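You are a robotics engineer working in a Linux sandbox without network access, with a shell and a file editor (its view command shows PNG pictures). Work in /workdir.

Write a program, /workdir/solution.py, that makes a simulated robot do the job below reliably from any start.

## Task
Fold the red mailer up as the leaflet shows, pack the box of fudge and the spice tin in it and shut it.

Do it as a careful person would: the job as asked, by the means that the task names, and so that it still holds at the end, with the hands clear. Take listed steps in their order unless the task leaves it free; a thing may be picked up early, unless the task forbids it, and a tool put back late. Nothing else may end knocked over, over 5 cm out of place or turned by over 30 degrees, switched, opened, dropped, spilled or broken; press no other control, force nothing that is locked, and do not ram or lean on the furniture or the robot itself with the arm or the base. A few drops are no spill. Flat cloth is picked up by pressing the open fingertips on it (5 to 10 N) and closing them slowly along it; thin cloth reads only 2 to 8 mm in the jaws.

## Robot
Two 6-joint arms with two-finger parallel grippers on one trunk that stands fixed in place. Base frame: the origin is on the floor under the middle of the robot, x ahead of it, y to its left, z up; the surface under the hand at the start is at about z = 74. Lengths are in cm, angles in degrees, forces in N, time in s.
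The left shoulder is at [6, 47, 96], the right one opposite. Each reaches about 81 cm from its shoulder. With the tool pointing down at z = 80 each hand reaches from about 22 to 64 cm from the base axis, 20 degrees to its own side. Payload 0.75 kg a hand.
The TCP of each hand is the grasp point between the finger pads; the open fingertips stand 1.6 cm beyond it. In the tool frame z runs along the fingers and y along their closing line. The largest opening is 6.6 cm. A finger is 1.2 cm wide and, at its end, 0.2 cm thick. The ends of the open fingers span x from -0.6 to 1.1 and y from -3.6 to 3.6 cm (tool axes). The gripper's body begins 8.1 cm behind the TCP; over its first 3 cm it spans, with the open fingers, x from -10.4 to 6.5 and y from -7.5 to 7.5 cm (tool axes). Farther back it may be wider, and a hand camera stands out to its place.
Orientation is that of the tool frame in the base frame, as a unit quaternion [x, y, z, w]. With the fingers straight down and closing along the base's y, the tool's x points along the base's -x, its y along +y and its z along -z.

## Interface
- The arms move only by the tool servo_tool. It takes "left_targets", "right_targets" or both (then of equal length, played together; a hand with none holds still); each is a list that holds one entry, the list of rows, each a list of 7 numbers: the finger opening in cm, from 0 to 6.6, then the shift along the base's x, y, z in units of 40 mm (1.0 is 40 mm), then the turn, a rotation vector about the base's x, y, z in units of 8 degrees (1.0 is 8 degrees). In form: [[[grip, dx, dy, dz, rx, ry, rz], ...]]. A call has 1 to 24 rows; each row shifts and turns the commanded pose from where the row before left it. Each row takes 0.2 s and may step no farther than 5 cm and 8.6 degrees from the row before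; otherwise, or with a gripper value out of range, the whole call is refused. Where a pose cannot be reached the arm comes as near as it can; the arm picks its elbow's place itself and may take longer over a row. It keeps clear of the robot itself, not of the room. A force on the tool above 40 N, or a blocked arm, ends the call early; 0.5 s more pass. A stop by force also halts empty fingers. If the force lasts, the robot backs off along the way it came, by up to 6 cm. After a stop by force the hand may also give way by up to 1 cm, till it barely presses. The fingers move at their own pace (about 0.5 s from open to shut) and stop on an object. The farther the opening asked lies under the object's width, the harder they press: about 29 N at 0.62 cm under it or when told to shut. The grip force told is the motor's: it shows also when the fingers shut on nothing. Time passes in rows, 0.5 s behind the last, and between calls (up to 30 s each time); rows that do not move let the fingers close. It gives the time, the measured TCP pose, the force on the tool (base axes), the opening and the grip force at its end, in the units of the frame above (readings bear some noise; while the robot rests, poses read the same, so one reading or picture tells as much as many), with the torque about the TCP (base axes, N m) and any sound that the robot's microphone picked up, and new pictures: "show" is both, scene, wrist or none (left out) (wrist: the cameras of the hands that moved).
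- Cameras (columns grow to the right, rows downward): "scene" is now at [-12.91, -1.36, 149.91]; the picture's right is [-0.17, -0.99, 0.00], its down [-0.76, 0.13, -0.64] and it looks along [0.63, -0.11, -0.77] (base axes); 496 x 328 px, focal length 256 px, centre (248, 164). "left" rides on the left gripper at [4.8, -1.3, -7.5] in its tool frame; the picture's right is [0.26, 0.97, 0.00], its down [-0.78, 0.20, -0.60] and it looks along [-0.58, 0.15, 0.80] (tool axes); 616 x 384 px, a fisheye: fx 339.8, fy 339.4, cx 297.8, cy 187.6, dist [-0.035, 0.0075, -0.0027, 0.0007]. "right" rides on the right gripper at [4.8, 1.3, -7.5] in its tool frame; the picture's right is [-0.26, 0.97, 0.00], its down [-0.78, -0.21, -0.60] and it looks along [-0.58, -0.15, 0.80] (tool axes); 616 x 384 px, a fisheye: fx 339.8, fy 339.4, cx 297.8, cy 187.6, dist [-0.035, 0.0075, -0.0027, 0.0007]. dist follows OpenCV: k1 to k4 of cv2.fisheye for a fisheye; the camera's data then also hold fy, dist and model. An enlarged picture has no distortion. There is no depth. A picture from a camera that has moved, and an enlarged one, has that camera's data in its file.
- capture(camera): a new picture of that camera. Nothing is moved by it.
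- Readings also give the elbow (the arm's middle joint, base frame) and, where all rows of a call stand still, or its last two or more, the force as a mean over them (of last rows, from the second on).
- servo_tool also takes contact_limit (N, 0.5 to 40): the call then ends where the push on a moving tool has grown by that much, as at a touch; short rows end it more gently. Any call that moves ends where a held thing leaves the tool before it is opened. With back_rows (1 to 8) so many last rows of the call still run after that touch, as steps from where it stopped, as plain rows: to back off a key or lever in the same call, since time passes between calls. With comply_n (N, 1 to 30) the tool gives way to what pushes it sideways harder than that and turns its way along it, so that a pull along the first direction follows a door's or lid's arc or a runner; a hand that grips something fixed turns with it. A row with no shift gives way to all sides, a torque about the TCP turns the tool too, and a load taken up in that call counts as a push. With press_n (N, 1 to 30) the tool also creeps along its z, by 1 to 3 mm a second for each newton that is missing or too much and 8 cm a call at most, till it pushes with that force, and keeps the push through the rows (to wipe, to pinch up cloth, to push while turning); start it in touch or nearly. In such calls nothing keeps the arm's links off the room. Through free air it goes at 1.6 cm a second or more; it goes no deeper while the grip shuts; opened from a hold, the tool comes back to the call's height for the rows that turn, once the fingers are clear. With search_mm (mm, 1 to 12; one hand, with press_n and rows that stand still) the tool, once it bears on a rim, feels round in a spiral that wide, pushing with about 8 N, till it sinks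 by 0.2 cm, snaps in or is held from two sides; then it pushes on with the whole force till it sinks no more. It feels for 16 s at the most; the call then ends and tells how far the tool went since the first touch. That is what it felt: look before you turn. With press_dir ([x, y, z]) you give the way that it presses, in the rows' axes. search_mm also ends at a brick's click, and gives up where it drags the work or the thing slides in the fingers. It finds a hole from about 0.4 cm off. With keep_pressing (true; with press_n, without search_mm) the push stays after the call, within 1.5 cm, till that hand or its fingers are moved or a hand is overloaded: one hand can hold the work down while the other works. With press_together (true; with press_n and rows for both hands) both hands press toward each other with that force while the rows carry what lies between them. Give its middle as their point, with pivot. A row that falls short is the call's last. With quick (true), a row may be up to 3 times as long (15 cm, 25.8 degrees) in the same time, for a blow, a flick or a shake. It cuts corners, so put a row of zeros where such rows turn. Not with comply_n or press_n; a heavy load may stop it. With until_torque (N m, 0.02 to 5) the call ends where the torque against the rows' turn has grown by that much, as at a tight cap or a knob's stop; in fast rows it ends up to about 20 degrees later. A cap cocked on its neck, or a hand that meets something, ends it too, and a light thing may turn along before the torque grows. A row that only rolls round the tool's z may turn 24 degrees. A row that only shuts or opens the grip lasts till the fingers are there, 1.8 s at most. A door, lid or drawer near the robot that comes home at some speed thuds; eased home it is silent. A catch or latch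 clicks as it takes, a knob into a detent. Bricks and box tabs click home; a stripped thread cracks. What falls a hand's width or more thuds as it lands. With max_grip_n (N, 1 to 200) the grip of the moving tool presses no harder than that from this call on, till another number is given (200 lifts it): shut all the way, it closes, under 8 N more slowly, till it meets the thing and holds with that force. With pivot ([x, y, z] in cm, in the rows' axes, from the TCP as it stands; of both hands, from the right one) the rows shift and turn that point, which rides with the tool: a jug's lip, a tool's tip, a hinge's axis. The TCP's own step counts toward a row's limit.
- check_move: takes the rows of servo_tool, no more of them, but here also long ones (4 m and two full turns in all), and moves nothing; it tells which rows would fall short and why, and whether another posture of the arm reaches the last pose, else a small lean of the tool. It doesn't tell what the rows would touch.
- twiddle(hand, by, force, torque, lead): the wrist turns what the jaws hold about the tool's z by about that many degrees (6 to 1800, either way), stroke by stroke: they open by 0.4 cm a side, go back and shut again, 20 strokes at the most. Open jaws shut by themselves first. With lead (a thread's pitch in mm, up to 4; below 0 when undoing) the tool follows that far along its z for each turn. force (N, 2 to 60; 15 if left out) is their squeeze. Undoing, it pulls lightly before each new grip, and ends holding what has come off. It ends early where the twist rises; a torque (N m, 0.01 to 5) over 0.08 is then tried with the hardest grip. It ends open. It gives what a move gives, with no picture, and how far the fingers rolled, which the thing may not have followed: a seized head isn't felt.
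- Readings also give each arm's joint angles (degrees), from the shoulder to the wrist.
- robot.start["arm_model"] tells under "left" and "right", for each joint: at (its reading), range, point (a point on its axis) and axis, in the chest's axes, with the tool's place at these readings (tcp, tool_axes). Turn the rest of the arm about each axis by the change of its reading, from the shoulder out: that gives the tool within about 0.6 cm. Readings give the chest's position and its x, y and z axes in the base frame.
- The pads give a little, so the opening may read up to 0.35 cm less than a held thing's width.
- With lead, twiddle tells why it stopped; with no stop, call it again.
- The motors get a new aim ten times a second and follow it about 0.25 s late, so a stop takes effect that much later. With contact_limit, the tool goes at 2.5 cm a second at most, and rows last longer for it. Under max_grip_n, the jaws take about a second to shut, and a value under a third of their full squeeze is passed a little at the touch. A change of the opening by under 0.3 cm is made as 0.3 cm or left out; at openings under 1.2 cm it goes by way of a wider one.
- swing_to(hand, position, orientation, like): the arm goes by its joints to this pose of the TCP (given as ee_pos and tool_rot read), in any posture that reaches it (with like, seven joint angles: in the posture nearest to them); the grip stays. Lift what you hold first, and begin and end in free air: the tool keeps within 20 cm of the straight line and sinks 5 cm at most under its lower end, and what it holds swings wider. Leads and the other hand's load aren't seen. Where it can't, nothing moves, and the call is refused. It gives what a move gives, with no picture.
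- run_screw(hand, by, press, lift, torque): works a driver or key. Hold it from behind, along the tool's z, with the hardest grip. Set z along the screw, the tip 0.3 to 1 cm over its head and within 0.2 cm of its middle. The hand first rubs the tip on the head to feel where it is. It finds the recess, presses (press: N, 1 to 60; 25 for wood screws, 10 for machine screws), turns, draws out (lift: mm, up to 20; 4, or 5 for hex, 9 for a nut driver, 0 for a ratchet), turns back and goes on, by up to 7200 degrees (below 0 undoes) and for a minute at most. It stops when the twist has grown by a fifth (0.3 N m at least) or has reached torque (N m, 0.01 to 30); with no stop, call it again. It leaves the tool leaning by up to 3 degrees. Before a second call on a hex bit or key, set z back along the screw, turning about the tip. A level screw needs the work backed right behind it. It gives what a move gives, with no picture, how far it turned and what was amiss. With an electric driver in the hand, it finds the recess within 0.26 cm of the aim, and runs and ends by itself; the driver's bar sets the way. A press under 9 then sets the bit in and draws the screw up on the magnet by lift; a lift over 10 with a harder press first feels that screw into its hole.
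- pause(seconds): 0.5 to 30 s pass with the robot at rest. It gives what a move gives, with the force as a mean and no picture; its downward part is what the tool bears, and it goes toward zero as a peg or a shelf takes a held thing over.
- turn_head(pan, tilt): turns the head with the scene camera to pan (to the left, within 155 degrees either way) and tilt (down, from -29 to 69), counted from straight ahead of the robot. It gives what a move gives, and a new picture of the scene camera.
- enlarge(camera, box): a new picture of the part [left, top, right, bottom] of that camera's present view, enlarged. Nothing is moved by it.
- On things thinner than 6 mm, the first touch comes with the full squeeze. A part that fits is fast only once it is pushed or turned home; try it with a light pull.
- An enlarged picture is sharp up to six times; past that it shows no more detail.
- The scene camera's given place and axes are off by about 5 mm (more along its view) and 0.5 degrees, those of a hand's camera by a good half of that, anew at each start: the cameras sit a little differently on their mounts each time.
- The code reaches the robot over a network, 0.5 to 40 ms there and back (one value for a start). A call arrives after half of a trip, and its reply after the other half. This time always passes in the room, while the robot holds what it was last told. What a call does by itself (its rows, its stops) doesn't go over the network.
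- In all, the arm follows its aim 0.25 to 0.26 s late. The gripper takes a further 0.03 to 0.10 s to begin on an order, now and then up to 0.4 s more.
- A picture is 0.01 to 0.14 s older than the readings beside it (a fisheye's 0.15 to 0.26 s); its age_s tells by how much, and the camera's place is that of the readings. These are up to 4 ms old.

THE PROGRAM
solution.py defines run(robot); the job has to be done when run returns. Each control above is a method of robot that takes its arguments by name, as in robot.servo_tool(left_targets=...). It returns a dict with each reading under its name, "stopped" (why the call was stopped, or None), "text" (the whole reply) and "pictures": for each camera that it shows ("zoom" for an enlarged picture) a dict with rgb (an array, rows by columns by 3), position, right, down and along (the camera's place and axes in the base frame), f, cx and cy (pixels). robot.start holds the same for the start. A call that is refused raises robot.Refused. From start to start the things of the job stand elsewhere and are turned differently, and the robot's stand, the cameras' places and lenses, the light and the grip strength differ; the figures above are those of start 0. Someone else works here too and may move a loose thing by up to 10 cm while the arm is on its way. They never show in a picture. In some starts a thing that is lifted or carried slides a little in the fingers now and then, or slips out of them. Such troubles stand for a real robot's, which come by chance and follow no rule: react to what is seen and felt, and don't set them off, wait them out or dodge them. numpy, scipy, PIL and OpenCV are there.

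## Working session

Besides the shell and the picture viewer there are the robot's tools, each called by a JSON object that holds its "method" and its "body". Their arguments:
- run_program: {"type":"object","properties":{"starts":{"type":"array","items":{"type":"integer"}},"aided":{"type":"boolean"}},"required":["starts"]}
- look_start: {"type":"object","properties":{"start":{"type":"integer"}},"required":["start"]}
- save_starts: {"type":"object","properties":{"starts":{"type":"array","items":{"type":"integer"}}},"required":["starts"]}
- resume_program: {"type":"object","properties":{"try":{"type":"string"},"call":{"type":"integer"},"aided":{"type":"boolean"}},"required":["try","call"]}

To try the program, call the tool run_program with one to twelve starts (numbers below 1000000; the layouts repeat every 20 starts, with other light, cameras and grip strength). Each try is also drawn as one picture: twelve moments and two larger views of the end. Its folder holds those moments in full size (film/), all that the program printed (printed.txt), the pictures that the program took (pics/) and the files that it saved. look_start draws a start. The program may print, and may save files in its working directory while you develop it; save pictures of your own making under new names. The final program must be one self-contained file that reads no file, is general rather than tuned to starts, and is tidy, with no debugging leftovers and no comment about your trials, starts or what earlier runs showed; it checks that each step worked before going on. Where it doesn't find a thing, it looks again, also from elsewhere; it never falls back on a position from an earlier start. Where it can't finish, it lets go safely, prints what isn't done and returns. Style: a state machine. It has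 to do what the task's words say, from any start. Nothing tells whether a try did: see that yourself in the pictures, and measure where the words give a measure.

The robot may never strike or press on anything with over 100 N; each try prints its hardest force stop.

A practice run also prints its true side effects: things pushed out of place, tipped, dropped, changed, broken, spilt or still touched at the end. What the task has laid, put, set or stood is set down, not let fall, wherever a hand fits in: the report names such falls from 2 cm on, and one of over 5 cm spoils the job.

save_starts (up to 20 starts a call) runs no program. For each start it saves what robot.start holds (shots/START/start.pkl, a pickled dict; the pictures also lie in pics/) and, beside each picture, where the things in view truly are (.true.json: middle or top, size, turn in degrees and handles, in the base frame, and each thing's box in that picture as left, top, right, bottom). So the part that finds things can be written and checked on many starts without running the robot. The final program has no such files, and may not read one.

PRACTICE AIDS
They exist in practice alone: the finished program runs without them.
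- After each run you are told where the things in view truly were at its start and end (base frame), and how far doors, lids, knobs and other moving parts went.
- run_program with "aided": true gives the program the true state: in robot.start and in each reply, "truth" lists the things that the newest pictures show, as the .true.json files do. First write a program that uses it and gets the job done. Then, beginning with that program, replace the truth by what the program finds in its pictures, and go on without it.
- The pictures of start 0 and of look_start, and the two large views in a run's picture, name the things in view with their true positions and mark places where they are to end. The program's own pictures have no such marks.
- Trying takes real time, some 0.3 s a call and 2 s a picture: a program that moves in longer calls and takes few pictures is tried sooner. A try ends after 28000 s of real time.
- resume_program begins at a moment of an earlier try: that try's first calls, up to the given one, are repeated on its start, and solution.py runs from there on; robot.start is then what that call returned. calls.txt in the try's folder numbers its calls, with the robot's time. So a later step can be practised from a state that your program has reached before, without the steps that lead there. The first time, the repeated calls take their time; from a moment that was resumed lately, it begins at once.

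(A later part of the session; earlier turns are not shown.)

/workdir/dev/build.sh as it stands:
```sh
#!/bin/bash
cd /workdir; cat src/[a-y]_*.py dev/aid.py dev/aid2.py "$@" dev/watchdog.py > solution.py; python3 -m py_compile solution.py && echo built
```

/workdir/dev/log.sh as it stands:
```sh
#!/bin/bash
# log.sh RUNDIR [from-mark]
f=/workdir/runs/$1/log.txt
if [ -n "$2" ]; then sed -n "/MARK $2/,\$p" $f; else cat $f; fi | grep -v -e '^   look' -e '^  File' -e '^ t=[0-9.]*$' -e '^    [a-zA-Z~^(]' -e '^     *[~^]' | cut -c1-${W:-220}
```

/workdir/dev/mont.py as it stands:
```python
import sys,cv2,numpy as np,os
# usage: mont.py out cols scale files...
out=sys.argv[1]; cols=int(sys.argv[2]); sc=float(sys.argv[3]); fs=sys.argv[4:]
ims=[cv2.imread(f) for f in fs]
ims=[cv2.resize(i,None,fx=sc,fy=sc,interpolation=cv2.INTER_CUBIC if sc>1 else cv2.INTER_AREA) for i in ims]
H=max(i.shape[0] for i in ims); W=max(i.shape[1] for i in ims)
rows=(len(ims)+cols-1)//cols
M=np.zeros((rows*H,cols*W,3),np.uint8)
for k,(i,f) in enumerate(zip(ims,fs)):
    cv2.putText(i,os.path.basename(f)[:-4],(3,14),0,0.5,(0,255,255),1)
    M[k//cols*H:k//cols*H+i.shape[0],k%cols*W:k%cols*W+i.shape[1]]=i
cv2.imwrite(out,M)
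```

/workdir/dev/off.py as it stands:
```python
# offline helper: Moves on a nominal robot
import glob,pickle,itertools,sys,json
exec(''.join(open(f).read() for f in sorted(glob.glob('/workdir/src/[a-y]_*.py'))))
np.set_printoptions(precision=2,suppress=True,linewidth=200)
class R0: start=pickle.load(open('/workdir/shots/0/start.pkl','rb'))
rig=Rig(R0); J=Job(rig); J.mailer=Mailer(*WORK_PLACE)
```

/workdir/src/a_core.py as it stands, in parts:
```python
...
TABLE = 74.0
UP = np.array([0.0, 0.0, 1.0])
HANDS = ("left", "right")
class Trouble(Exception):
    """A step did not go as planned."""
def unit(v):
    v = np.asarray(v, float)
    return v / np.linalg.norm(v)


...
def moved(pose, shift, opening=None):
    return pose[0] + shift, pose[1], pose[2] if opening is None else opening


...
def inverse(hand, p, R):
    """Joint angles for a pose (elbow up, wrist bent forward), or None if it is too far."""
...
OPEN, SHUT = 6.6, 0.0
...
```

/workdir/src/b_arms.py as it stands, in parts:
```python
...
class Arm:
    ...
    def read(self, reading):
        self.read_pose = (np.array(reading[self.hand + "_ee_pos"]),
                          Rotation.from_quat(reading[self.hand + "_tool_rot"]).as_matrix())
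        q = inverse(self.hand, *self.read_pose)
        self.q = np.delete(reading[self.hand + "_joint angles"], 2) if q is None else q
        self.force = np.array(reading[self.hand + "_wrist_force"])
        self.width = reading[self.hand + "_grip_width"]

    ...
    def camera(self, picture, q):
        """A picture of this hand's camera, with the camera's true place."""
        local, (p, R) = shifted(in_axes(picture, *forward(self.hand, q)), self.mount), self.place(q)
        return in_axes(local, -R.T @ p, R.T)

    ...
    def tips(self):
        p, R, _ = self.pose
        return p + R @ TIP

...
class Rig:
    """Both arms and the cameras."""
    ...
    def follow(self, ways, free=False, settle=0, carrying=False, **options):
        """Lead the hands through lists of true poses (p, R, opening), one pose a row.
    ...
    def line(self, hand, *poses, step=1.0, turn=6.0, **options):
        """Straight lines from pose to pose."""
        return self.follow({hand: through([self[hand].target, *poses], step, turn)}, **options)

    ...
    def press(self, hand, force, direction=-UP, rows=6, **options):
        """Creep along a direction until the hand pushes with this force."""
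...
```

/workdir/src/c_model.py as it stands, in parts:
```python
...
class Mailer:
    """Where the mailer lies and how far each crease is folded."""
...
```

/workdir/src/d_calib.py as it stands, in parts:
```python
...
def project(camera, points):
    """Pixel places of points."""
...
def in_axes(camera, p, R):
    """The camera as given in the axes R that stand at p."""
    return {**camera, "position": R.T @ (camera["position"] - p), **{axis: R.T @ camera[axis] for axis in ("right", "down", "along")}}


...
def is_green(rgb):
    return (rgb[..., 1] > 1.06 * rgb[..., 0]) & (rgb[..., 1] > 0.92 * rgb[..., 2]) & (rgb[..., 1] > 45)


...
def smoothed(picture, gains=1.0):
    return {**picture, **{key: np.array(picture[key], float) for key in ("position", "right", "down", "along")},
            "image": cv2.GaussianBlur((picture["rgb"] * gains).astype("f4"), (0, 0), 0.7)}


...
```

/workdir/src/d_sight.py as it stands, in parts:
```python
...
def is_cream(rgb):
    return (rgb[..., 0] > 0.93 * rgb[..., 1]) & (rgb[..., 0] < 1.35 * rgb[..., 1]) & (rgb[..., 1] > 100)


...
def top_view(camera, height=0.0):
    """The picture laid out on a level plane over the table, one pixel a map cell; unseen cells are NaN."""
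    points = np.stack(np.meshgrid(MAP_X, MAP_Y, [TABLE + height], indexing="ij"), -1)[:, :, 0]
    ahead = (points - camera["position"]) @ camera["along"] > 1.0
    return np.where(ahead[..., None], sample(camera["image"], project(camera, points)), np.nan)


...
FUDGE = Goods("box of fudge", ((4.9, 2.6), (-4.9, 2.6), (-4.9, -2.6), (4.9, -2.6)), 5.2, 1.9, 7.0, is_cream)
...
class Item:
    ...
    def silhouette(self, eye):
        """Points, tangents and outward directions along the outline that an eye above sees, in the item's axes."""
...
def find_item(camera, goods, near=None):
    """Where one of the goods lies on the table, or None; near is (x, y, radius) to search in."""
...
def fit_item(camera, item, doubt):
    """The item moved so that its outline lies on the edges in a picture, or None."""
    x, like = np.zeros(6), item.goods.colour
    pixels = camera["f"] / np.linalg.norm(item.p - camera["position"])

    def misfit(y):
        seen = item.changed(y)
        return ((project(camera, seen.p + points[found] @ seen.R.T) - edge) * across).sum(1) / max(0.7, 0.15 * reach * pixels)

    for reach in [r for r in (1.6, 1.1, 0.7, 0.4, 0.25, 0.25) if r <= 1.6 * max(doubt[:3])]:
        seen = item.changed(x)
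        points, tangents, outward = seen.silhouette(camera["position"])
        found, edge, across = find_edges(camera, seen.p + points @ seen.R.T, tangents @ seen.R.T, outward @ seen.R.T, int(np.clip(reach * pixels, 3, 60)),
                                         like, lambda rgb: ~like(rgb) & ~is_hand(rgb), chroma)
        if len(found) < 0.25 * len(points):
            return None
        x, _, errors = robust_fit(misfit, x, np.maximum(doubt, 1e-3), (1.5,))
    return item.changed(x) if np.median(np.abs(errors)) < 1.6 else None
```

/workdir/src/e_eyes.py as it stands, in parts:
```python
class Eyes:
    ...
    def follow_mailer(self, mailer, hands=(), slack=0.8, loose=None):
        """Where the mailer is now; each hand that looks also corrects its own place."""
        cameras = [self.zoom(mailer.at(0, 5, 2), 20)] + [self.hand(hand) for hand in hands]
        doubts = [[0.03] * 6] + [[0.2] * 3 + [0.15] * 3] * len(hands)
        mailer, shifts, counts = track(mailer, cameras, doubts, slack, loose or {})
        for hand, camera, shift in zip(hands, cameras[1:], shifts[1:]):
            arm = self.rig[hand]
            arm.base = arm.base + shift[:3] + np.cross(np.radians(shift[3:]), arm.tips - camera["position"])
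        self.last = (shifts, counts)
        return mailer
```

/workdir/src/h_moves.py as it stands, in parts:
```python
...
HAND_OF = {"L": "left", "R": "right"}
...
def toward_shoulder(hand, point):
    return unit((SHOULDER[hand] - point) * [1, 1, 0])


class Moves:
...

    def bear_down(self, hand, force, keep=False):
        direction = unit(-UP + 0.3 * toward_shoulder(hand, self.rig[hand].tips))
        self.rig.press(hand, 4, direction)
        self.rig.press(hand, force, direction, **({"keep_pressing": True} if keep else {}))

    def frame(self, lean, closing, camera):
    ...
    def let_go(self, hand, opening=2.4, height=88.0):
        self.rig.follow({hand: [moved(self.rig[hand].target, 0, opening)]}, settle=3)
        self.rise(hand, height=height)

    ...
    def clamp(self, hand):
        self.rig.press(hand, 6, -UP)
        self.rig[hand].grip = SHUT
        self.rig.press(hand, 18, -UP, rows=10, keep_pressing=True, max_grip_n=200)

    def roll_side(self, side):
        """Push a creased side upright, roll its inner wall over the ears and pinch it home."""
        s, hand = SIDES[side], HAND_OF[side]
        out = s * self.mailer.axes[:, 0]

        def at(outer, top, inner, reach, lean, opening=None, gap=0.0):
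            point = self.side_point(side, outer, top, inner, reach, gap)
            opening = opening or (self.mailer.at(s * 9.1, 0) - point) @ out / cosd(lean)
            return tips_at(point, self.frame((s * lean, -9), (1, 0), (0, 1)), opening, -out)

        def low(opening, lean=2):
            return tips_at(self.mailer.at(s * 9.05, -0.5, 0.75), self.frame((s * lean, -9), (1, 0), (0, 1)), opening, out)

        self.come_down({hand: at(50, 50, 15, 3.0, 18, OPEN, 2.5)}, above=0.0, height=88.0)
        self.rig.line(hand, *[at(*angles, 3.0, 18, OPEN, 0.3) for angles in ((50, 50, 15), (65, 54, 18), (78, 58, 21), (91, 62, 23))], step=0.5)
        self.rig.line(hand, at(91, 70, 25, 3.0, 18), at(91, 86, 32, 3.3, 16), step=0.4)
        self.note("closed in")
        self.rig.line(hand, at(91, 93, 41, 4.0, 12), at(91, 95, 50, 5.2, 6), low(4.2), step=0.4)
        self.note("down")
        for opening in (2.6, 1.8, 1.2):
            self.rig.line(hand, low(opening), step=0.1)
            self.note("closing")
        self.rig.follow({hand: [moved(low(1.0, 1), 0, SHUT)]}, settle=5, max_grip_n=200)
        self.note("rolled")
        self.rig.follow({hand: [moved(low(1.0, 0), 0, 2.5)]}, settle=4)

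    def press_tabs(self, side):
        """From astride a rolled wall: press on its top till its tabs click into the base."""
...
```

```bash
cd /workdir; sed -i 's/^GR=.*/GR=np.array([.92,.98,1.02])/' dev/e20.py; dev/build.sh dev/e20.py; python3 -c "
import pickle
s=pickle.load(open('shots/0/start.pkl','rb'))
print([j['range'] for j in s['arm_model']['left']['joints']] if 'joints' in s['arm_model']['left'] else s['arm_model']['left'])"
```

```text
built
{'at': [50.49, 9.27, 0.0, 76.85, 0.11, 94.53, 50.42], 'range': [[-175.0, 175.0], [-104.0, 70.0], [0.0, 0.0], [2.0, 178.0], [-175.0, 175.0], [-105.0, 126.0], [-175.0, 175.0]], 'point': [[6.0, 47.0, -4.81], [6.0, 47.0, 0.0], [6.0, 47.0, 0.0], [12.81, 38.74, 28.65], [25.51, 23.34, 30.0], [31.86, 15.64, 30.68], [31.77, 15.72, 20.2]], 'axis': [[0.0, 0.0, -1.0], [0.7715, 0.6362, 0.0], [0.0, 0.0, 0.0], [0.7715, 0.6362, 0.0], [-0.6347, 0.7698, -0.0676], [0.7716, 0.6361, -0.0019], [0.0087, -0.0076, 0.9999]], 'slides': [False, False, False, False, False, False, False], 'tcp': [31.69, 15.79, 10.7], 'tool_axes': [[-1.0, 0.0006, 0.0079], [0.0007, 1.0, 0.0076], [-0.0079, 0.0076, -0.9999]]}
```

{"method": "resume_program", "body": {"try": "037_start58", "call": 450, "aided": true}}

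```text
start 58: the program ran to its end; ended at 601 s after 25 calls; force stops 0; side effects: gift mailer left side is still touched; gift mailer left inner is still touched; picture: runs/038_start58/film.png
truly, at the start (base frame, cm): red mailer middle [34.2, 13.7, 74.1], turned -103.0 degrees; box of fudge middle [38.4, -12.9, 74.9], turned -23.0 degrees; red mailer inside top [34.6, 13.6, 74.3], turned -103.0 degrees; spice tin middle [53.7, -12.4, 74.9], turned 63.0 degrees; red mailer front wall middle [25.9, 15.6, 74.1], turned to -0.0 degrees (shut 90.0, open 0.0); red mailer back wall middle [42.7, 11.7, 74.1], turned to -0.0 degrees (shut 90.0, open 0.0); red mailer right outer wall middle [31.5, 1.9, 74.1], turned to -0.0 degrees (shut 90.0, open 0.0); red mailer left outer wall middle [37.0, 25.4, 74.1], turned to -0.0 degrees (shut 90.0, open 0.0); red mailer right front ear middle [23.5, 5.0, 74.1], turned to -0.0 degrees (shut 90.0, open 0.0); red mailer left front ear middle [28.5, 26.2, 74.1], turned to -0.0 degrees (shut 90.0, open 0.0); red mailer right back ear middle [40.0, 1.1, 74.1], turned to 0.0 degrees (shut 90.0, open 0.0); red mailer left back ear middle [45.0, 22.3, 74.1], turned to 0.0 degrees (shut 90.0, open 0.0); red mailer right wall top middle [30.6, -1.6, 74.1], turned to 0.0 degrees (shut 90.0, open 0.0); red mailer left wall top middle [37.9, 28.9, 74.1], turned to 0.0 degrees (shut 90.0, open 0.0); red mailer lid middle [50.9, 9.7, 74.1], turned to -0.0 degrees (shut 90.0, open 0.0); red mailer right inner wall middle [29.8, -5.0, 74.1], turned to 0.0 degrees (shut 90.0, open 0.0)
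truly, at the end (base frame, cm): red mailer middle [33.2, 2.2, 74.4], turned -89.0 degrees; box of fudge middle [47.1, -17.2, 74.9], turned -16.0 degrees; red mailer inside top [33.6, 2.2, 74.5], turned -89.0 degrees; red mailer left outer wall middle [33.0, 11.1, 77.4], turned to 89.6 degrees (shut 90.0, open 0.0); red mailer left inner wall middle [33.1, 10.5, 77.5], turned to 89.5 degrees (shut 90.0, open 0.0); red mailer right inner wall middle [33.3, -7.1, 80.9], turned to 63.7 degrees (shut 90.0, open 0.0); red mailer left front ear middle [29.9, 10.8, 77.3], turned to 89.5 degrees (shut 90.0, open 0.0); red mailer left back ear middle [36.1, 10.8, 77.3], turned to 89.5 degrees (shut 90.0, open 0.0); red mailer left wall top middle [33.0, 10.9, 80.7], turned to 91.0 degrees (shut 90.0, open 0.0); red mailer right wall top middle [33.3, -10.4, 80.1], turned to 55.2 degrees (shut 90.0, open 0.0); red mailer right front ear middle [30.1, -5.6, 77.7], turned to 104.1 degrees (shut 90.0, open 0.0); red mailer right outer wall middle [33.3, -8.6, 77.2], turned to 52.0 degrees (shut 90.0, open 0.0); red mailer right lid wing middle [38.7, -7.5, 86.4], turned to 0.1 degrees (shut 90.0, open 0.0); red mailer right back ear middle [36.3, -5.7, 77.7], turned to 100.9 degrees (shut 90.0, open 0.0); red mailer front wall middle [27.7, 2.2, 77.6], turned to 88.3 degrees (shut 90.0, open 0.0); red mailer back wall middle [38.6, 2.4, 77.6], turned to 90.0 degrees (shut 90.0, open 0.0)
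truly, parts that move: red mailer front wall turns from 90 (shut) to 0 (open) degrees: -0 at the start, -0 to 88.3 on the way, 88.3 at the end; red mailer back wall turns from 90 (shut) to 0 (open) degrees: -0 at the start, -0 to 90.8 on the way, 90 at the end; red mailer right outer wall turns from 90 (shut) to 0 (open) degrees: -0 at the start, -3.2 to 90.6 on the way, 52 at the end; red mailer left outer wall turns from 90 (shut) to 0 (open) degrees: -0 at the start, -0.1 to 90.7 on the way, 89.6 at the end; red mailer right front ear turns from 90 (shut) to 0 (open) degrees: -0 at the start, -0 to 119 on the way, 104.1 at the end; red mailer left front ear turns from 90 (shut) to 0 (open) degrees: -0 at the start, -0 to 101.6 on the way, 89.5 at the end; red mailer right back ear turns from 90 (shut) to 0 (open) degrees: 0 at the start, 0 to 123.2 on the way, 100.9 at the end; red mailer left back ear turns from 90 (shut) to 0 (open) degrees: 0 at the start, 0 to 100.1 on the way, 89.5 at the end
```

```bash
cd /workdir; cut -c1-330 runs/038_start58/log.txt
```

```text
begin t=576.1 | l (32.97 11.01 0.73) e(0.00 0.00 0.00) F(0 4 18) g0.82 | r (33.24 -5.41 1.44) e(0.00 0.00 0.00) F(-2 -2 0) g2.45 || dge=(47.1, -17.2, 74.9, -16.0, 0) || tin=(53.7, -12.4, 74.9, 63.0, 0) || M=(33.1, 2.3, 74.5, -89.0, 2) | back 90.1 | back ear L 89.5 | back ear R 89.5 | front 88.1 | front ear L 89.5 | front ear R 8
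   look ('right',) -> 33.53 2.95 -89.1 moved 0.12 -0.01 0.5 n=[51, 17] [ 0.38  0.73 -0.05 -0.25 -0.06  0.09] {} true [33.1, 2.3, 74.5] -89.0
on top t=582.3 | r (33.86 -5.63 6.32) e(0.00 0.00 0.00) F(-2 -1 4) g0.46 || M=(33.1, 2.3, 74.2, -89.0, 0) | top R 68.8
pressed t=584.4 | r (33.93 -5.53 6.15) e(0.00 0.00 0.00) F(-7 -11 22) g0.34 || M=(33.2, 2.3, 74.1, -89.0, 0) | back ear R 91.0 | front ear R 91.0
on top t=590.2 | l (33.00 10.90 0.68) e(0.02 -0.11 -0.05) F(-1 4 19) g0.83 | r (33.75 -4.93 6.51) e(0.00 0.00 0.00) F(1 0 4) g0.50 || M=(33.2, 2.3, 74.2, -89.0, 1) | back ear R 89.9 | front ear R 89.9 | inner L 91.3 | inner R 67.1 | top L 89.1 | top R 66.1
pressed t=592.3 | r (33.77 -4.72 6.14) e(0.00 0.00 0.00) F(-6 -6 22) g0.62 || M=(33.2, 2.2, 74.1, -89.0, 0) | back ear R 95.5 | front ear R 94.7 | inner R 62.9 | outer R 90.6 | top R 92.9
on top t=598.2 | r (33.64 -5.75 6.08) e(0.00 0.00 0.00) F(-1 -2 3) g0.48 || M=(33.2, 2.2, 74.2, -89.0, 0) | front ear R 96.3 | inner L 89.9 | inner R 63.8 | outer R 52.0 | top L 90.6 | top R 55.2
pressed t=600.4 | r (33.68 -5.40 6.02) e(0.00 0.00 0.00) F(-6 -5 21) g0.43 || M=(33.2, 2.2, 74.1, -89.0, 0) | back ear R 123.2 | front ear R 119.0 | outer R 55.0
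Traceback (most recent call last):
  File "solution.py", line 1777, in run
    try: _run(robot)
         ~~~~^^^^^^^
  File "solution.py", line 1763, in run
    STEPS[k][1](J); J.done=k+1; mark(J,STEPS[k][0])
    ~~~~~~~~~~~^^^
  File "solution.py", line 1733, in tabs
    J.press_tabs('R'); J.let_go('left',height=84); J.note('free'); J.withdraw(*HANDS); J.look(slack=1.5,loose={'lid':5,'back':3}); J.note('box')
    ~~~~~~~~~~~~^^^^^
  File "solution.py", line 1425, in press_tabs
    raise Trouble(f"the tabs of the {hand} wall did not click")
<run_path>.Trouble: the tabs of the right wall did not click
```

```bash
cd /workdir; W=260 dev/log.sh 037_start58 "side L" | grep -v "^      risen" | head -20;  W=260 dev/log.sh 036_start40 "side L" | grep -v "^      risen" | head -14; ls runs/038_start58/pics | tail -12
```

```text
#### MARK side L t 451.0 call 342
closed in t=462.5 | l (32.34 11.20 4.69) e(0.32 0.39 0.07) F(-3 12 7) g3.39 || M=(32.4, 3.8, 74.1, -89.0, 0) | back ear L 96.7 | front ear L 95.7 | inner L 31.5 | top L 90.6
down t=465.6 | l (32.28 10.83 1.09) e(0.35 0.17 0.27) F(-0 7 4) g4.18 | back ear L 95.4 | front ear L 94.0 | inner L 50.6 | outer L 90.5 | top L 98.6
closing t=467.9 | l (32.28 11.49 0.86) e(0.36 0.04 0.06) F(3 -1 0) g2.80 | back ear L 89.4 | front ear L 89.7 | inner L 65.8 | outer L 89.1 | top L 96.1
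closing t=469.6 | l (32.23 11.93 0.90) e(0.32 0.08 0.11) F(0 1 -2) g1.90 | r (34.39 -4.31 0.77) e(0.37 0.12 -0.02) F(-2 -3 18) g0.19 || M=(32.4, 3.8, 74.2, -89.0, 0) | inner L 93.3 | top L 77.0
   [servo_tool t=471.1 rows=4] l tips=[32.24 12.27 74.86] F=[ 2.8 -1.2 -1.2] g=1.26 
      >> stopped in row 4 (left hand): the held thing left the tool; the commanded pose is now the measured one
closing t=472.0 | l (32.20 12.21 1.04) e(0.29 0.06 0.26) F(4 1 -2) g1.30 || M=(32.4, 3.8, 74.2, -89.0, 1) | back ear R 91.3 | front 86.4 | inner L 109.4 | outer L 89.9 | top L 69.3
rolled t=474.0 | l (32.21 12.35 1.14) e(0.30 0.10 0.38) F(-0 6 0) g0.83 || M=(32.5, 3.7, 74.3, -89.0, 1) | top L 71.1
eased t=476.9 | inner L 107.7 | top L 72.4
opened t=478.9 | l (32.04 12.10 1.23) e(0.13 -0.14 0.48) F(-1 2 0) g2.54 || M=(32.5, 3.7, 74.2, -89.0, 0) | inner L 102.2 | top L 77.0
#### MARK roll L t 479.9 call 365
   [servo_tool t=486.2 rows=10] l tips=[32.44 12.27 74.88] F=[-5.7 13.3 18.3] g=0.83 
      >> heard: click, click
held t=486.2 | l (32.44 12.27 0.88) e(0.00 0.00 0.00) F(-6 13 18) g0.83 | r (34.58 -4.45 0.76) e(0.56 -0.02 -0.03) F(-2 -5 19) g0.19 || M=(32.6, 3.6, 74.1, -89.0, 0) | back ear R 91.9 | front 87.2 | inner L 100.3 | top L 80.0
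released t=489.7 | l (32.59 11.64 0.87) e(0.13 -0.59 -0.01) F(-4 9 20) g0.83 | r (34.21 -4.59 12.37) e(0.00 0.00 0.00) F(-0 -0 -2) g2.38 || M=(32.7, 2.9, 74.3, -90.0, 1)
lifted t=509.6 | l (32.76 11.39 0.85) e(0.28 -0.82 -0.04) F(-3 8 18) g0.83 | r (32.37 -13.98 4.54) e(0.00 0.00 0.00) F(-1 -4 0) g4.62 || M=(32.8, 2.7, 74.2, -90.0, 0) | inner L 99.5 | inner R 35.5 | outer R 6.0 | top L 80.9 | top R 12.0
let go t=511.8 | r (32.49 -18.67 4.80) e(0.00 0.00 0.00) F(4 3 -1) g4.59 || M=(32.8, 2.7, 74.4, -90.0, 2) | inner L 98.8 | inner R 15.2 | outer R -0.2 | top L 81.6 | top R 0.8
lifted t=522.7 | l (32.80 11.25 0.85) e(0.32 -0.96 -0.04) F(-2 6 18) g0.83 | r (32.70 -13.96 3.97) e(0.00 0.00 0.00) F(-1 -3 -1) g4.62 || M=(32.9, 2.6, 74.3, -90.0, 1) | front 87.9 | inner R 38.4 | outer R 2.4 | top R 12.8
raised t=531.3 | l (32.85 11.14 0.80) e(0.37 -1.07 -0.09) F(-2 5 19) g0.83 | r (32.70 -2.32 9.33) e(0.13 -0.27 0.03) F(-1 -4 1) g6.58 || M=(33.0, 2.5, 74.4, -90.0, 2) | inner L 97.7 | inner R 21.4 | outer R 88.3 | top L 82.7 | top R 4.7
#### MARK side L t 493.0 call 380
upright t=501.5 | l (31.05 12.67 6.74) e(0.09 -0.17 0.04) F(-0 2 1) g6.60 | inner L 33.2 | outer L 77.5 | top L 63.9
closed in t=503.3 | l (31.09 11.49 6.18) e(0.06 -0.11 0.02) F(-1 4 2) g4.20 | r (34.54 -3.45 0.51) e(0.40 0.23 -0.05) F(-1 -5 20) g0.19 || M=(31.7, 5.1, 74.1, -83.0, 0) | inner L 34.4 | outer L 90.4
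down t=505.9 | l (31.02 11.55 4.61) e(0.01 -0.09 0.10) F(-1 4 4) g3.94 | inner L 42.8 | top L 80.8
down t=507.5 | l (31.10 11.90 3.53) e(0.15 -0.03 0.22) F(-0 5 4) g3.22 || M=(31.8, 5.1, 74.1, -83.0, 0) | inner L 47.7 | top L 96.0
   [servo_tool t=509.3 rows=4] l tips=[31.09 12.27 76.96] F=[ 1.3 -1.   3.4] g=2.4 
      >> stopped in row 4 (left hand): the held thing left the tool; the commanded pose is now the measured one
down t=510.2 | l (31.09 12.26 2.97) e(0.21 -0.04 0.32) F(1 2 5) g2.40 | inner L 59.6 | top L 98.8
down t=511.4 | l (31.08 12.34 3.02) e(0.25 -0.32 0.94) F(-5 8 6) g2.16 || M=(31.8, 5.1, 74.2, -83.0, 0) | inner L 61.9
deep t=512.8 || M=(31.8, 5.1, 74.1, -83.0, 0) | inner L 66.0 | top L 94.8
rolled t=515.4 | inner L 67.2 | top L 93.9
opened t=517.4 | l (31.06 12.61 1.94) e(0.26 -0.32 0.73) F(0 -1 4) g3.50 | back ear L 90.0 | inner L 63.2 | outer L 89.2 | top L 97.7
#### MARK roll L t 518.5 call 404
held t=524.5 | l (31.49 12.91 1.88) e(0.00 0.00 0.00) F(-8 14 18) g0.84 | r (34.71 -3.56 0.50) e(0.57 0.13 -0.06) F(-0 -2 17) g0.19 || M=(32.1, 5.0, 74.1, -84.0, 0) | front ear L 89.9 | inner L 107.5 | outer L 90.3 | top L 72.6
504_zoom.json
504_zoom.png
506_zoom.json
506_zoom.png
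511_zoom.json
511_zoom.png
513_zoom.json
513_zoom.png
518_zoom.json
518_zoom.png
520_zoom.json
520_zoom.png
```

```bash
cd /workdir; python3 - <<'E'
p='src/h_moves.py'; s=open(p).read()
old=s[s.index('        for opening in (2.6, 1.8, 1.2):'):]
s=s.replace(old,'''        heard = self.rig.clicks
        for opening in (2.6, 1.8, 1.2):
            self.rig.line(hand, low(opening), step=0.1)
            self.note("closing")
        self.seat_wall(side, heard)

    def seat_wall(self, side, heard):
        """Drag a rolled inner wall down between the pads till its tabs click; ends clamping the wall."""
        hand = HAND_OF[side]
        rig, arm = self.rig, self.rig[hand]
        for squeeze in (8, 12, 16, 6, 12):
            if rig.clicks > heard:
                break
            rig.line(hand, moved(arm.pose, 0, 1.4), moved(arm.pose, (TABLE + 2.2 - arm.tips[2]) * UP, 1.4), step=0.4)
            self.note("up")
            rig.follow({hand: [moved(arm.target, 0, SHUT)]}, settle=6, max_grip_n=squeeze)
            self.note("squeezed")
            rig.press(hand, 12 + squeeze, rows=12)
            self.note("dragged")
        if rig.clicks == heard:
            raise Trouble(f"the tabs of the {hand} wall did not click")
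        self.clamp(hand)
''')
open(p,'w').write(s)
p='src/e_eyes.py'; s=open(p).read()
s=s.replace('''        for hand, camera, shift in zip(hands, cameras[1:], shifts[1:]):
            arm = self.rig[hand]
            arm.base =''','''        for hand, camera, shift, count in zip(hands, cameras[1:], shifts[1:], counts[1:]):
            arm = self.rig[hand]
            if count >= 25:
                arm.base =''')
open(p,'w').write(s)
p='dev/e20.py'; s=open(p).read()
s=s.replace("J.press_tabs('R'); J.let_go('left',height=84);","J.seat_wall('R',J.rig.clicks); J.note('clamped'); J.let_go('left',height=84); J.let_go('right',height=84);")
open(p,'w').write(s)
E
dev/build.sh dev/e20.py
```

```text
built
```

{"method": "resume_program", "body": {"try": "037_start58", "call": 450, "aided": true}}

```text
start 58: the program ran to its end; ended at 588 s after 11 calls; force stops 1, the hardest at 42 N; side effects: gift mailer is still touched; gift mailer right side is still touched; gift mailer right inner is still touched; picture: runs/039_start58/film.png
truly, at the start (base frame, cm): red mailer middle [34.2, 13.7, 74.1], turned -103.0 degrees; box of fudge middle [38.4, -12.9, 74.9], turned -23.0 degrees; red mailer inside top [34.6, 13.6, 74.3], turned -103.0 degrees; spice tin middle [53.7, -12.4, 74.9], turned 63.0 degrees; red mailer front wall middle [25.9, 15.6, 74.1], turned to -0.0 degrees (shut 90.0, open 0.0); red mailer back wall middle [42.7, 11.7, 74.1], turned to -0.0 degrees (shut 90.0, open 0.0); red mailer right outer wall middle [31.5, 1.9, 74.1], turned to -0.0 degrees (shut 90.0, open 0.0); red mailer left outer wall middle [37.0, 25.4, 74.1], turned to -0.0 degrees (shut 90.0, open 0.0); red mailer right front ear middle [23.5, 5.0,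 74.1], turned to -0.0 degrees (shut 90.0, open 0.0); red mailer left front ear middle [28.5, 26.2, 74.1], turned to -0.0 degrees (shut 90.0, open 0.0); red mailer right back ear middle [40.0, 1.1, 74.1], turned to 0.0 degrees (shut 90.0, open 0.0); red mailer left back ear middle [45.0, 22.3, 74.1], turned to 0.0 degrees (shut 90.0, open 0.0); red mailer right wall top middle [30.6, -1.6, 74.1], turned to 0.0 degrees (shut 90.0, open 0.0); red mailer left wall top middle [37.9, 28.9, 74.1], turned to 0.0 degrees (shut 90.0, open 0.0); red mailer lid middle [50.9, 9.7, 74.1], turned to -0.0 degrees (shut 90.0, open 0.0); red mailer right inner wall middle [29.8, -5.0, 74.1], turned to 0.0 degrees (shut 90.0, open 0.0)
truly, at the end (base frame, cm): red mailer middle [33.5, 2.6, 74.1], turned -88.0 degrees; box of fudge middle [47.1, -17.2, 74.9], turned -16.0 degrees; red mailer inside top [33.9, 2.6, 74.3], turned -88.0 degrees; spice tin middle [53.7, -12.4, 74.9], turned 63.0 degrees; red mailer right outer wall middle [33.8, -6.2, 77.4], turned to 89.7 degrees (shut 90.0, open 0.0); red mailer left outer wall middle [33.2, 11.5, 77.4], turned to 89.6 degrees (shut 90.0, open 0.0); red mailer right inner wall middle [33.8, -5.6, 77.6], turned to 100.3 degrees (shut 90.0, open 0.0); red mailer left inner wall middle [33.2, 10.8, 77.5], turned to 92.3 degrees (shut 90.0, open 0.0); red mailer left front ear middle [30.1, 11.0, 77.3], turned to 89.5 degrees (shut 90.0, open 0.0); red mailer right front ear middle [30.8, -6.0, 77.3], turned to 89.5 degrees (shut 90.0, open 0.0); red mailer right back ear middle [36.8, -5.8, 77.3], turned to 89.5 degrees (shut 90.0, open 0.0); red mailer left back ear middle [36.2, 11.2, 77.3], turned to 89.5 degrees (shut 90.0, open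 0.0); red mailer left wall top middle [33.2, 11.1, 80.7], turned to 87.6 degrees (shut 90.0, open 0.0); red mailer right wall top middle [33.8, -5.9, 80.7], turned to 80.0 degrees (shut 90.0, open 0.0); red mailer front wall middle [28.1, 2.4, 77.4], turned to 89.0 degrees (shut 90.0, open 0.0); red mailer back wall middle [38.9, 2.8, 77.4], turned to 90.1 degrees (shut 90.0, open 0.0)
truly, parts that move: red mailer front wall turns from 90 (shut) to 0 (open) degrees: -0 at the start, -0 to 89 on the way, 89 at the end; red mailer back wall turns from 90 (shut) to 0 (open) degrees: -0 at the start, -0 to 90.1 on the way, 90.1 at the end; red mailer right outer wall turns from 90 (shut) to 0 (open) degrees: -0 at the start, -0 to 90 on the way, 89.7 at the end; red mailer left outer wall turns from 90 (shut) to 0 (open) degrees: -0 at the start, -0 to 90 on the way, 89.6 at the end; red mailer right front ear turns from 90 (shut) to 0 (open) degrees: -0 at the start, -0 to 90.1 on the way, 89.5 at the end; red mailer left front ear turns from 90 (shut) to 0 (open) degrees: -0 at the start, -0 to 89.5 on the way, 89.5 at the end; red mailer right back ear turns from 90 (shut) to 0 (open) degrees: 0 at the start, 0 to 90.1 on the way, 89.5 at the end; red mailer left back ear turns from 90 (shut) to 0 (open) degrees: 0 at the start, 0 to 89.5 on the way, 89.5 at the end
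```

```bash
cd /workdir; cut -c1-330 runs/039_start58/log.txt | grep -v -e '^  File' -e '^    [a-zA-Z~^(]' -e '^     *[~^]'
```

```text
begin t=576.1 | l (32.97 11.01 0.73) e(0.00 0.00 0.00) F(0 4 18) g0.82 | r (33.24 -5.41 1.44) e(0.00 0.00 0.00) F(-2 -2 0) g2.45 || dge=(47.1, -17.2, 74.9, -16.0, 0) || tin=(53.7, -12.4, 74.9, 63.0, 0) || M=(33.1, 2.3, 74.5, -89.0, 2) | back 90.1 | back ear L 89.5 | back ear R 89.5 | front 88.1 | front ear L 89.5 | front ear R 8
up t=577.5 | r (33.07 -5.39 2.00) e(-0.16 0.02 -0.20) F(1 -1 -2) g1.41 || M=(33.1, 2.3, 74.6, -89.0, 3)
squeezed t=580.1 | r (33.20 -5.52 2.11) e(-0.03 -0.10 -0.09) F(-0 -4 0) g0.99 || M=(33.2, 2.3, 74.7, -89.0, 3) | inner L 92.4 | inner R 109.9
   [servo_tool t=583.0 rows=12] r tips=[34.16 -5.4  73.7 ] F=[ -6.5 -19.9  25.5] g=0.96 
      >> heard: click, click
dragged t=583.0 | l (33.07 11.20 0.67) e(0.10 0.18 -0.06) F(1 5 18) g0.85 | r (34.16 -5.40 -0.30) e(0.00 0.00 0.00) F(-6 -20 26) g0.96 || M=(33.5, 2.5, 74.1, -87.0, 0) | front 88.8 | inner R 100.2 | top L 88.1 | top R 80.0
clamped t=587.3 || M=(33.5, 2.5, 74.1, -88.0, 0)
   [servo_tool t=588.3 rows=5] l tips=[32.96 11.4  74.46] F=[-0.3  0.  -0.2] g=1.81 
      >> stopped in row 3 (left hand): the force on the tool passed its limit at 42 N (the readings are from after the stop); the commanded pose is now the measured one
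Traceback (most recent call last):
<run_path>.Trouble: stopped in row 3 (left hand): the force on the tool passed its limit at 42 N (the readings are from after the stop); the commanded pose is now the measured one
```

```bash
cd /workdir; python3 - <<'E'
p='src/h_moves.py'; s=open(p).read()
s=s.replace('''    def bear_down(self, hand, force, keep=False):
        direction = unit(-UP + 0.3 * toward_shoulder(hand, self.rig[hand].tips))
        self.rig.press(hand, 4, direction)
        self.rig.press(hand, force, direction, **({"keep_pressing": True} if keep else {}))
''','''    def push_down(self, hand, force, **options):
        """Push straight down; the soft arm needs a command that slants toward its shoulder for that."""
        self.rig.press(hand, force, unit(-UP + 0.3 * toward_shoulder(hand, self.rig[hand].tips)), **options)

    def bear_down(self, hand, force, keep=False):
        self.push_down(hand, 4)
        self.push_down(hand, force, **({"keep_pressing": True} if keep else {}))
''')
s=s.replace('''        self.rig.follow({hand: [moved(self.rig[hand].target, 0, opening)]}, settle=3)
''','''        if self.rig[hand].force[2] > 10:
            self.push_down(hand, 2)
        self.rig.follow({hand: [moved(self.rig[hand].target, 0, opening)]}, settle=3, max_grip_n=200)
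''')
s=s.replace('''        self.rig.press(hand, 6, -UP)
        self.rig[hand].grip = SHUT
        self.rig.press(hand, 18, -UP, rows=10, keep_pressing=True, max_grip_n=200)
''','''        self.push_down(hand, 6)
        self.rig[hand].grip = SHUT
        self.push_down(hand, 18, rows=10, keep_pressing=True, max_grip_n=200)
''')
s=s.replace('''            rig.press(hand, 12 + squeeze, rows=12)
''','''            self.push_down(hand, 10 + squeeze, rows=12)
''')
s=s.replace('''did not click")
        self.clamp(hand)
''','''did not click")
''')
s=s.replace("; ends clamping the wall.",".")
open(p,'w').write(s)
p='dev/e20.py'; s=open(p).read()
s=s.replace("J.seat_wall('R',J.rig.clicks); J.note('clamped'); J.let_go('left',height=84); J.let_go('right',height=84);","J.rig.line('right',moved(J.rig['right'].pose,0,1.2)); J.let_go('left',height=84); J.note('L off'); J.seat_wall('R',J.rig.clicks); J.let_go('right',height=84);")
open(p,'w').write(s)
E
dev/build.sh dev/e20.py; cat > dev/l.sh <<'E'
#!/bin/bash
# l.sh RUNDIR [from-mark]: log without noise
f=/workdir/runs/$1/log.txt
if [ -n "$2" ]; then sed -n "/MARK $2/,\$p" $f; else cat $f; fi | grep -v -e '^  File' -e '^ t=[0-9.]*$' -e '^    [a-zA-Z~^(]' -e '^     *[~^]' -e '^      risen' | cut -c1-${W:-260}
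E
chmod +x dev/l.sh
```

```text
built
```

{"method": "resume_program", "body": {"try": "037_start58", "call": 450, "aided": true}}

```text
start 58: the program ran to its end; ended at 610 s after 27 calls; force stops 0; side effects: none; picture: runs/040_start58/film.png
truly, at the start (base frame, cm): red mailer middle [34.2, 13.7, 74.1], turned -103.0 degrees; box of fudge middle [38.4, -12.9, 74.9], turned -23.0 degrees; red mailer inside top [34.6, 13.6, 74.3], turned -103.0 degrees; spice tin middle [53.7, -12.4, 74.9], turned 63.0 degrees; red mailer front wall middle [25.9, 15.6, 74.1], turned to -0.0 degrees (shut 90.0, open 0.0); red mailer back wall middle [42.7, 11.7, 74.1], turned to -0.0 degrees (shut 90.0, open 0.0); red mailer right outer wall middle [31.5, 1.9, 74.1], turned to -0.0 degrees (shut 90.0, open 0.0); red mailer left outer wall middle [37.0, 25.4, 74.1], turned to -0.0 degrees (shut 90.0, open 0.0); red mailer right front ear middle [23.5, 5.0, 74.1], turned to -0.0 degrees (shut 90.0, open 0.0); red mailer left front ear middle [28.5, 26.2, 74.1], turned to -0.0 degrees (shut 90.0, open 0.0); red mailer right back ear middle [40.0, 1.1, 74.1], turned to 0.0 degrees (shut 90.0, open 0.0); red mailer left back ear middle [45.0, 22.3, 74.1], turned to 0.0 degrees (shut 90.0, open 0.0); red mailer right wall top middle [30.6, -1.6, 74.1], turned to 0.0 degrees (shut 90.0, open 0.0); red mailer left wall top middle [37.9, 28.9, 74.1], turned to 0.0 degrees (shut 90.0, open 0.0); red mailer lid middle [50.9, 9.7, 74.1], turned to -0.0 degrees (shut 90.0, open 0.0); red mailer right inner wall middle [29.8, -5.0, 74.1], turned to 0.0 degrees (shut 90.0, open 0.0)
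truly, at the end (base frame, cm): red mailer middle [32.6, 1.5, 74.1], turned -90.0 degrees; box of fudge middle [47.1, -17.2, 74.9], turned -16.0 degrees; red mailer inside top [33.0, 1.5, 74.3], turned -90.0 degrees; spice tin middle [53.7, -12.4, 74.9], turned 63.0 degrees; red mailer right lid wing middle [38.0, -8.6, 85.9], turned to 0.1 degrees (shut 90.0, open 0.0); red mailer right back ear middle [35.6, -7.0, 77.3], turned to 89.5 degrees (shut 90.0, open 0.0); red mailer right wall top middle [32.6, -7.0, 80.7], turned to 80.8 degrees (shut 90.0, open 0.0); red mailer right outer wall middle [32.6, -7.3, 77.4], turned to 89.6 degrees (shut 90.0, open 0.0); red mailer right inner wall middle [32.6, -6.6, 77.6], turned to 98.5 degrees (shut 90.0, open 0.0); red mailer right front ear middle [29.5, -7.0, 77.3], turned to 89.5 degrees (shut 90.0, open 0.0); red mailer lid middle [38.0, 1.5, 85.9], turned to -0.0 degrees (shut 90.0, open 0.0); red mailer back wall middle [38.0, 1.5, 77.4], turned to 90.1 degrees (shut 90.0, open 0.0); red mailer left lid wing middle [37.9, 11.6, 85.9], turned to 0.2 degrees (shut 90.0, open 0.0); red mailer tuck flap middle [38.0, 1.5, 94.0], turned to -0.0 degrees (shut 90.0, open 0.0); red mailer left wall top middle [32.6, 10.0, 80.7], turned to 86.3 degrees (shut 90.0, open 0.0); red mailer front wall middle [27.1, 1.5, 77.4], turned to 89.3 degrees (shut 90.0, open 0.0)
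truly, parts that move: red mailer front wall turns from 90 (shut) to 0 (open) degrees: -0 at the start, -0 to 89.3 on the way, 89.3 at the end; red mailer back wall turns from 90 (shut) to 0 (open) degrees: -0 at the start, -0 to 90.1 on the way, 90.1 at the end; red mailer right outer wall turns from 90 (shut) to 0 (open) degrees: -0 at the start, -0 to 90 on the way, 89.6 at the end; red mailer left outer wall turns from 90 (shut) to 0 (open) degrees: -0 at the start, -0 to 89.6 on the way, 89.6 at the end; red mailer right front ear turns from 90 (shut) to 0 (open) degrees: -0 at the start, -0 to 89.8 on the way, 89.5 at the end; red mailer left front ear turns from 90 (shut) to 0 (open) degrees: -0 at the start, -0 to 89.5 on the way, 89.5 at the end; red mailer right back ear turns from 90 (shut) to 0 (open) degrees: 0 at the start, 0 to 89.8 on the way, 89.5 at the end; red mailer left back ear turns from 90 (shut) to 0 (open) degrees: 0 at the start, 0 to 89.5 on the way, 89.5 at the end
```

```bash
cd /workdir; dev/l.sh 040_start58
```

```text
begin t=576.1 | l (32.97 11.01 0.73) e(0.00 0.00 0.00) F(0 4 18) g0.82 | r (33.24 -5.41 1.44) e(0.00 0.00 0.00) F(-2 -2 0) g2.45 || dge=(47.1, -17.2, 74.9, -16.0, 0) || tin=(53.7, -12.4, 74.9, 63.0, 0) || M=(33.1, 2.3, 74.5, -89.0, 2) | back 90.1 | back ear L 
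L off t=582.1 | l (32.15 11.48 8.59) e(0.00 0.00 0.00) F(-0 0 -2) g2.42 | r (33.28 -5.33 1.43) e(0.03 0.08 -0.01) F(-0 -2 1) g1.15 || M=(32.9, 2.6, 74.1, -89.0, 0)
up t=583.4 | r (33.22 -5.26 2.07) e(-0.05 0.06 -0.13) F(0 0 -2) g1.46
squeezed t=585.8 | l (32.17 11.42 8.73) e(0.02 -0.06 0.14) F(0 -0 -2) g2.42 | r (33.26 -5.21 2.21) e(-0.01 0.11 0.01) F(1 2 0) g0.90 || M=(32.9, 2.8, 74.2, -89.0, 0) | inner R 109.9 | top L 86.5 | top R 70.1
   [servo_tool t=588.7 rows=12] r tips=[33.45 -5.04 74.67] F=[1.1 2.  9.2] g=0.91 
      >> heard: click, click
dragged t=588.7 | l (32.20 11.37 8.85) e(0.05 -0.10 0.26) F(1 -1 -2) g2.42 | r (33.45 -5.04 0.67) e(0.00 0.00 0.00) F(1 2 9) g0.91 || M=(33.0, 3.0, 74.6, -89.0, 3) | front 89.3 | inner R 99.9 | top R 80.4
free t=592.2 | r (32.17 -7.15 6.94) e(0.00 0.00 0.00) F(0 -1 -2) g2.37 || M=(32.6, 1.5, 74.1, -90.0, 0) | inner R 98.5
   look () -> 32.03 1.45 -89.6 moved -1.37 -1.52 -0.1 n=[193] {'lid': 4.2, 'back': 85.1} true [32.6, 1.5, 74.1] -90.0
box t=603.1 | l (30.97 31.75 19.70) e(0.00 0.00 0.00) F(3 -1 -0) g2.42 | r (30.83 -21.45 19.86) e(0.00 0.00 0.00) F(2 3 0) g2.37
#### MARK tabs t 604.2 call 471
box of fudge (array([ 47.38, -17.16,  74.95]), np.float64(164.14743602914047)) [47.1, -17.2, 74.9]
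spice tin (array([ 54.58, -12.57,  74.95]), np.float64(0.00507968114223265)) [53.7, -12.4, 74.9]
plan right 164.14743602914047 13.0
Traceback (most recent call last):
AttributeError: 'NoneType' object has no attribute 'goods'
```

```bash
cd /workdir; ls runs/040_start58/pics | tail -8; tail -22 runs/040_start58/calls.txt | cut -c1-250; f=$(ls runs/040_start58/pics/*right.png | tail -1); z=$(ls runs/040_start58/pics/*zoom.png | tail -4); python3 dev/mont.py /tmp/m.png 3 0.7 $f $z
```

```text
517_zoom.json
517_zoom.png
519_zoom.json
519_zoom.png
520_zoom.json
520_zoom.png
525_right.json
525_right.png
456 582.1 s enlarge
457 583.4 s servo_tool
458 583.5 s enlarge
459 585.8 s servo_tool
460 585.8 s enlarge
461 588.7 s servo_tool
462 588.7 s enlarge
463 590.5 s servo_tool
464 592.2 s servo_tool
465 592.2 s enlarge
466 593.4 s servo_tool
467 598.4 s servo_tool
468 603.1 s servo_tool
469 603.1 s enlarge
470 603.2 s enlarge
471 604.2 s pause
472 604.2 s enlarge
473 604.5 s enlarge
474 607.5 s servo_tool
475 608.4 s servo_tool
476 609.5 s servo_tool
477 609.5 s capture
```

View /tmp/m.png

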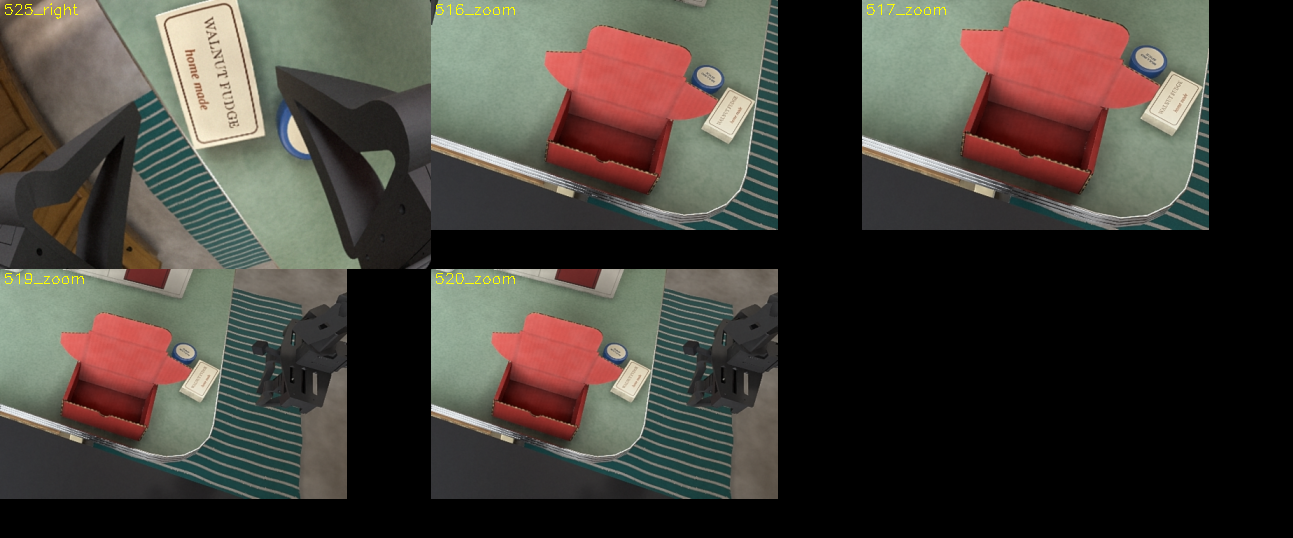

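```bash
cd /workdir; cat >> dev/off.py <<'E'
import PIL.Image
def load_pic(path):
    d=json.load(open(path+'.json')); d['rgb']=np.array(PIL.Image.open(path+'.png').convert('RGB')); return d
def load_state(name):
    S=pickle.load(open(f'/workdir/dev/state/{name}.pkl','rb'))
    for h in HANDS:
        for k,v in S['arms'][h].items(): setattr(rig[h],k,v)
    J.mailer=Mailer(*S['mailer']); J.eyes.shift=S['shift']; return S
def hand_cam(path,hand,gains=1.0):
    "camera with the arm's calibration applied; the tool pose is got back from the picture's camera pose"
    pic=smoothed(load_pic(path),gains); ref=in_axes(smoothed(R0.start['pictures'][hand]),*rig0[hand].read_pose)
    A=lambda c: np.column_stack([c[k] for k in ('right','down','along')])
    R=A(pic)@A(ref).T; p=pic['position']-R@ref['position']; q=inverse(hand,p,R); rig[hand].q=q
    return rig[hand].camera(pic,q)
rig0=Rig(R0)
E
python3 - <<'E'
exec(open('/workdir/dev/off.py').read())
load_state('58_604.2')
c=hand_cam('runs/040_start58/pics/525_right','right',np.array([.92,.98,1.02]))
print(rig['right'].tips)
it=find_item(c,FUDGE,(47.4,-17.2,6)); print(it and (it.p,it.yaw))
v=top_view(c,1.3); 
im=np.nan_to_num(v)[50:100,50:100].astype(np.uint8); l=is_cream(v)[50:100,50:100]; g=is_green(v)[50:100,50:100]
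cv2.imwrite('/tmp/m.png',cv2.resize(np.hstack([im[...,::-1],np.dstack([l*255,g*255,l*255]).astype(np.uint8)]),None,fx=8,fy=8,interpolation=0))
f=it and fit_item(c,it,[0.8,0.8,0,0,0,8]); print(f and (f.p,f.yaw))
print(c['image'][100,290],c['image'][200,450])
E
```

```text
[ 47.47 -17.27  79.7 ]
(array([ 47.5 , -17.  ,  74.95]), np.float64(160.0))
None
[208.19 208.7  189.11] [62.27 63.99 67.19]
```

View /tmp/m.png

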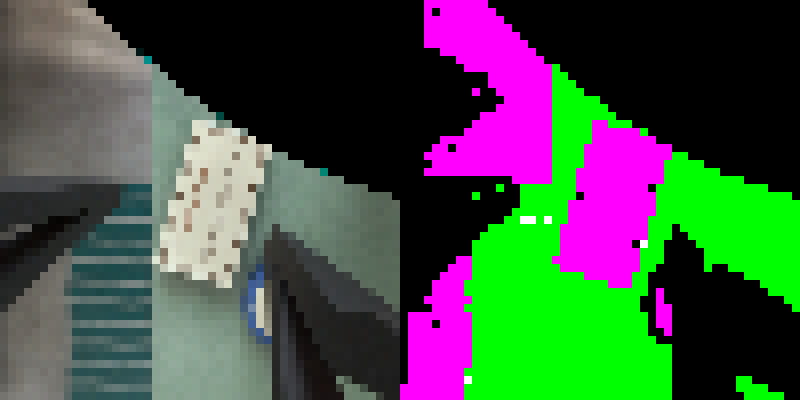

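```bash
cd /workdir; python3 - <<'E'
p='src/d_sight.py'; s=open(p).read()
s=s.replace('''    pixels = camera["f"] / np.linalg.norm(item.p - camera["position"])
''','''    pixels = camera["f"] / np.linalg.norm(item.p - camera["position"])
    size = 2 * int(0.17 * pixels) + 1
    camera = {**camera, "image": cv2.morphologyEx(camera["image"], cv2.MORPH_CLOSE, cv2.getStructuringElement(cv2.MORPH_ELLIPSE, (size, size)))}
''')
open(p,'w').write(s)
E
cat >> dev/off.py <<'E'
def show_fit(c,item,doubt,out='/tmp/m.png',zoom=1.6):
    global find_edges
    fe=find_edges; last={}
    def spy(cam,*a):
        r=fe(cam,*a); last['r']=r; last['c']=cam; print(len(r[0]),'of',len(a[0]),end='; '); return r
    find_edges=spy; f=fit_item(c,item,doubt); find_edges=fe
    im=cv2.resize(np.clip(last['c']['image'],0,255).astype(np.uint8)[...,::-1].copy(),None,fx=zoom,fy=zoom)
    for it,col in ((item,(255,0,0)),(f,(0,255,255))):
        if it:
            for x in project(c,it.p+it.silhouette(c['position'])[0]@it.R.T): cv2.circle(im,tuple(((x+.5)*zoom).astype(int).tolist()),1,col,-1)
    for x in last['r'][1]: cv2.circle(im,tuple(((x+.5)*zoom).astype(int).tolist()),2,(0,0,255),-1)
    cv2.imwrite(out,im); print(f and (f.p,f.yaw)); return f
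E
python3 - <<'E'
exec(open('/workdir/dev/off.py').read())
load_state('58_604.2')
c=hand_cam('runs/040_start58/pics/525_right','right',np.array([.92,.98,1.02]))
show_fit(c,find_item(c,FUDGE,(47.4,-17.2,6)),[0.8,0.8,0,0,0,8])
E
```

```text
81 of 98; 77 of 98; 72 of 98; 62 of 98; 57 of 98; None
```

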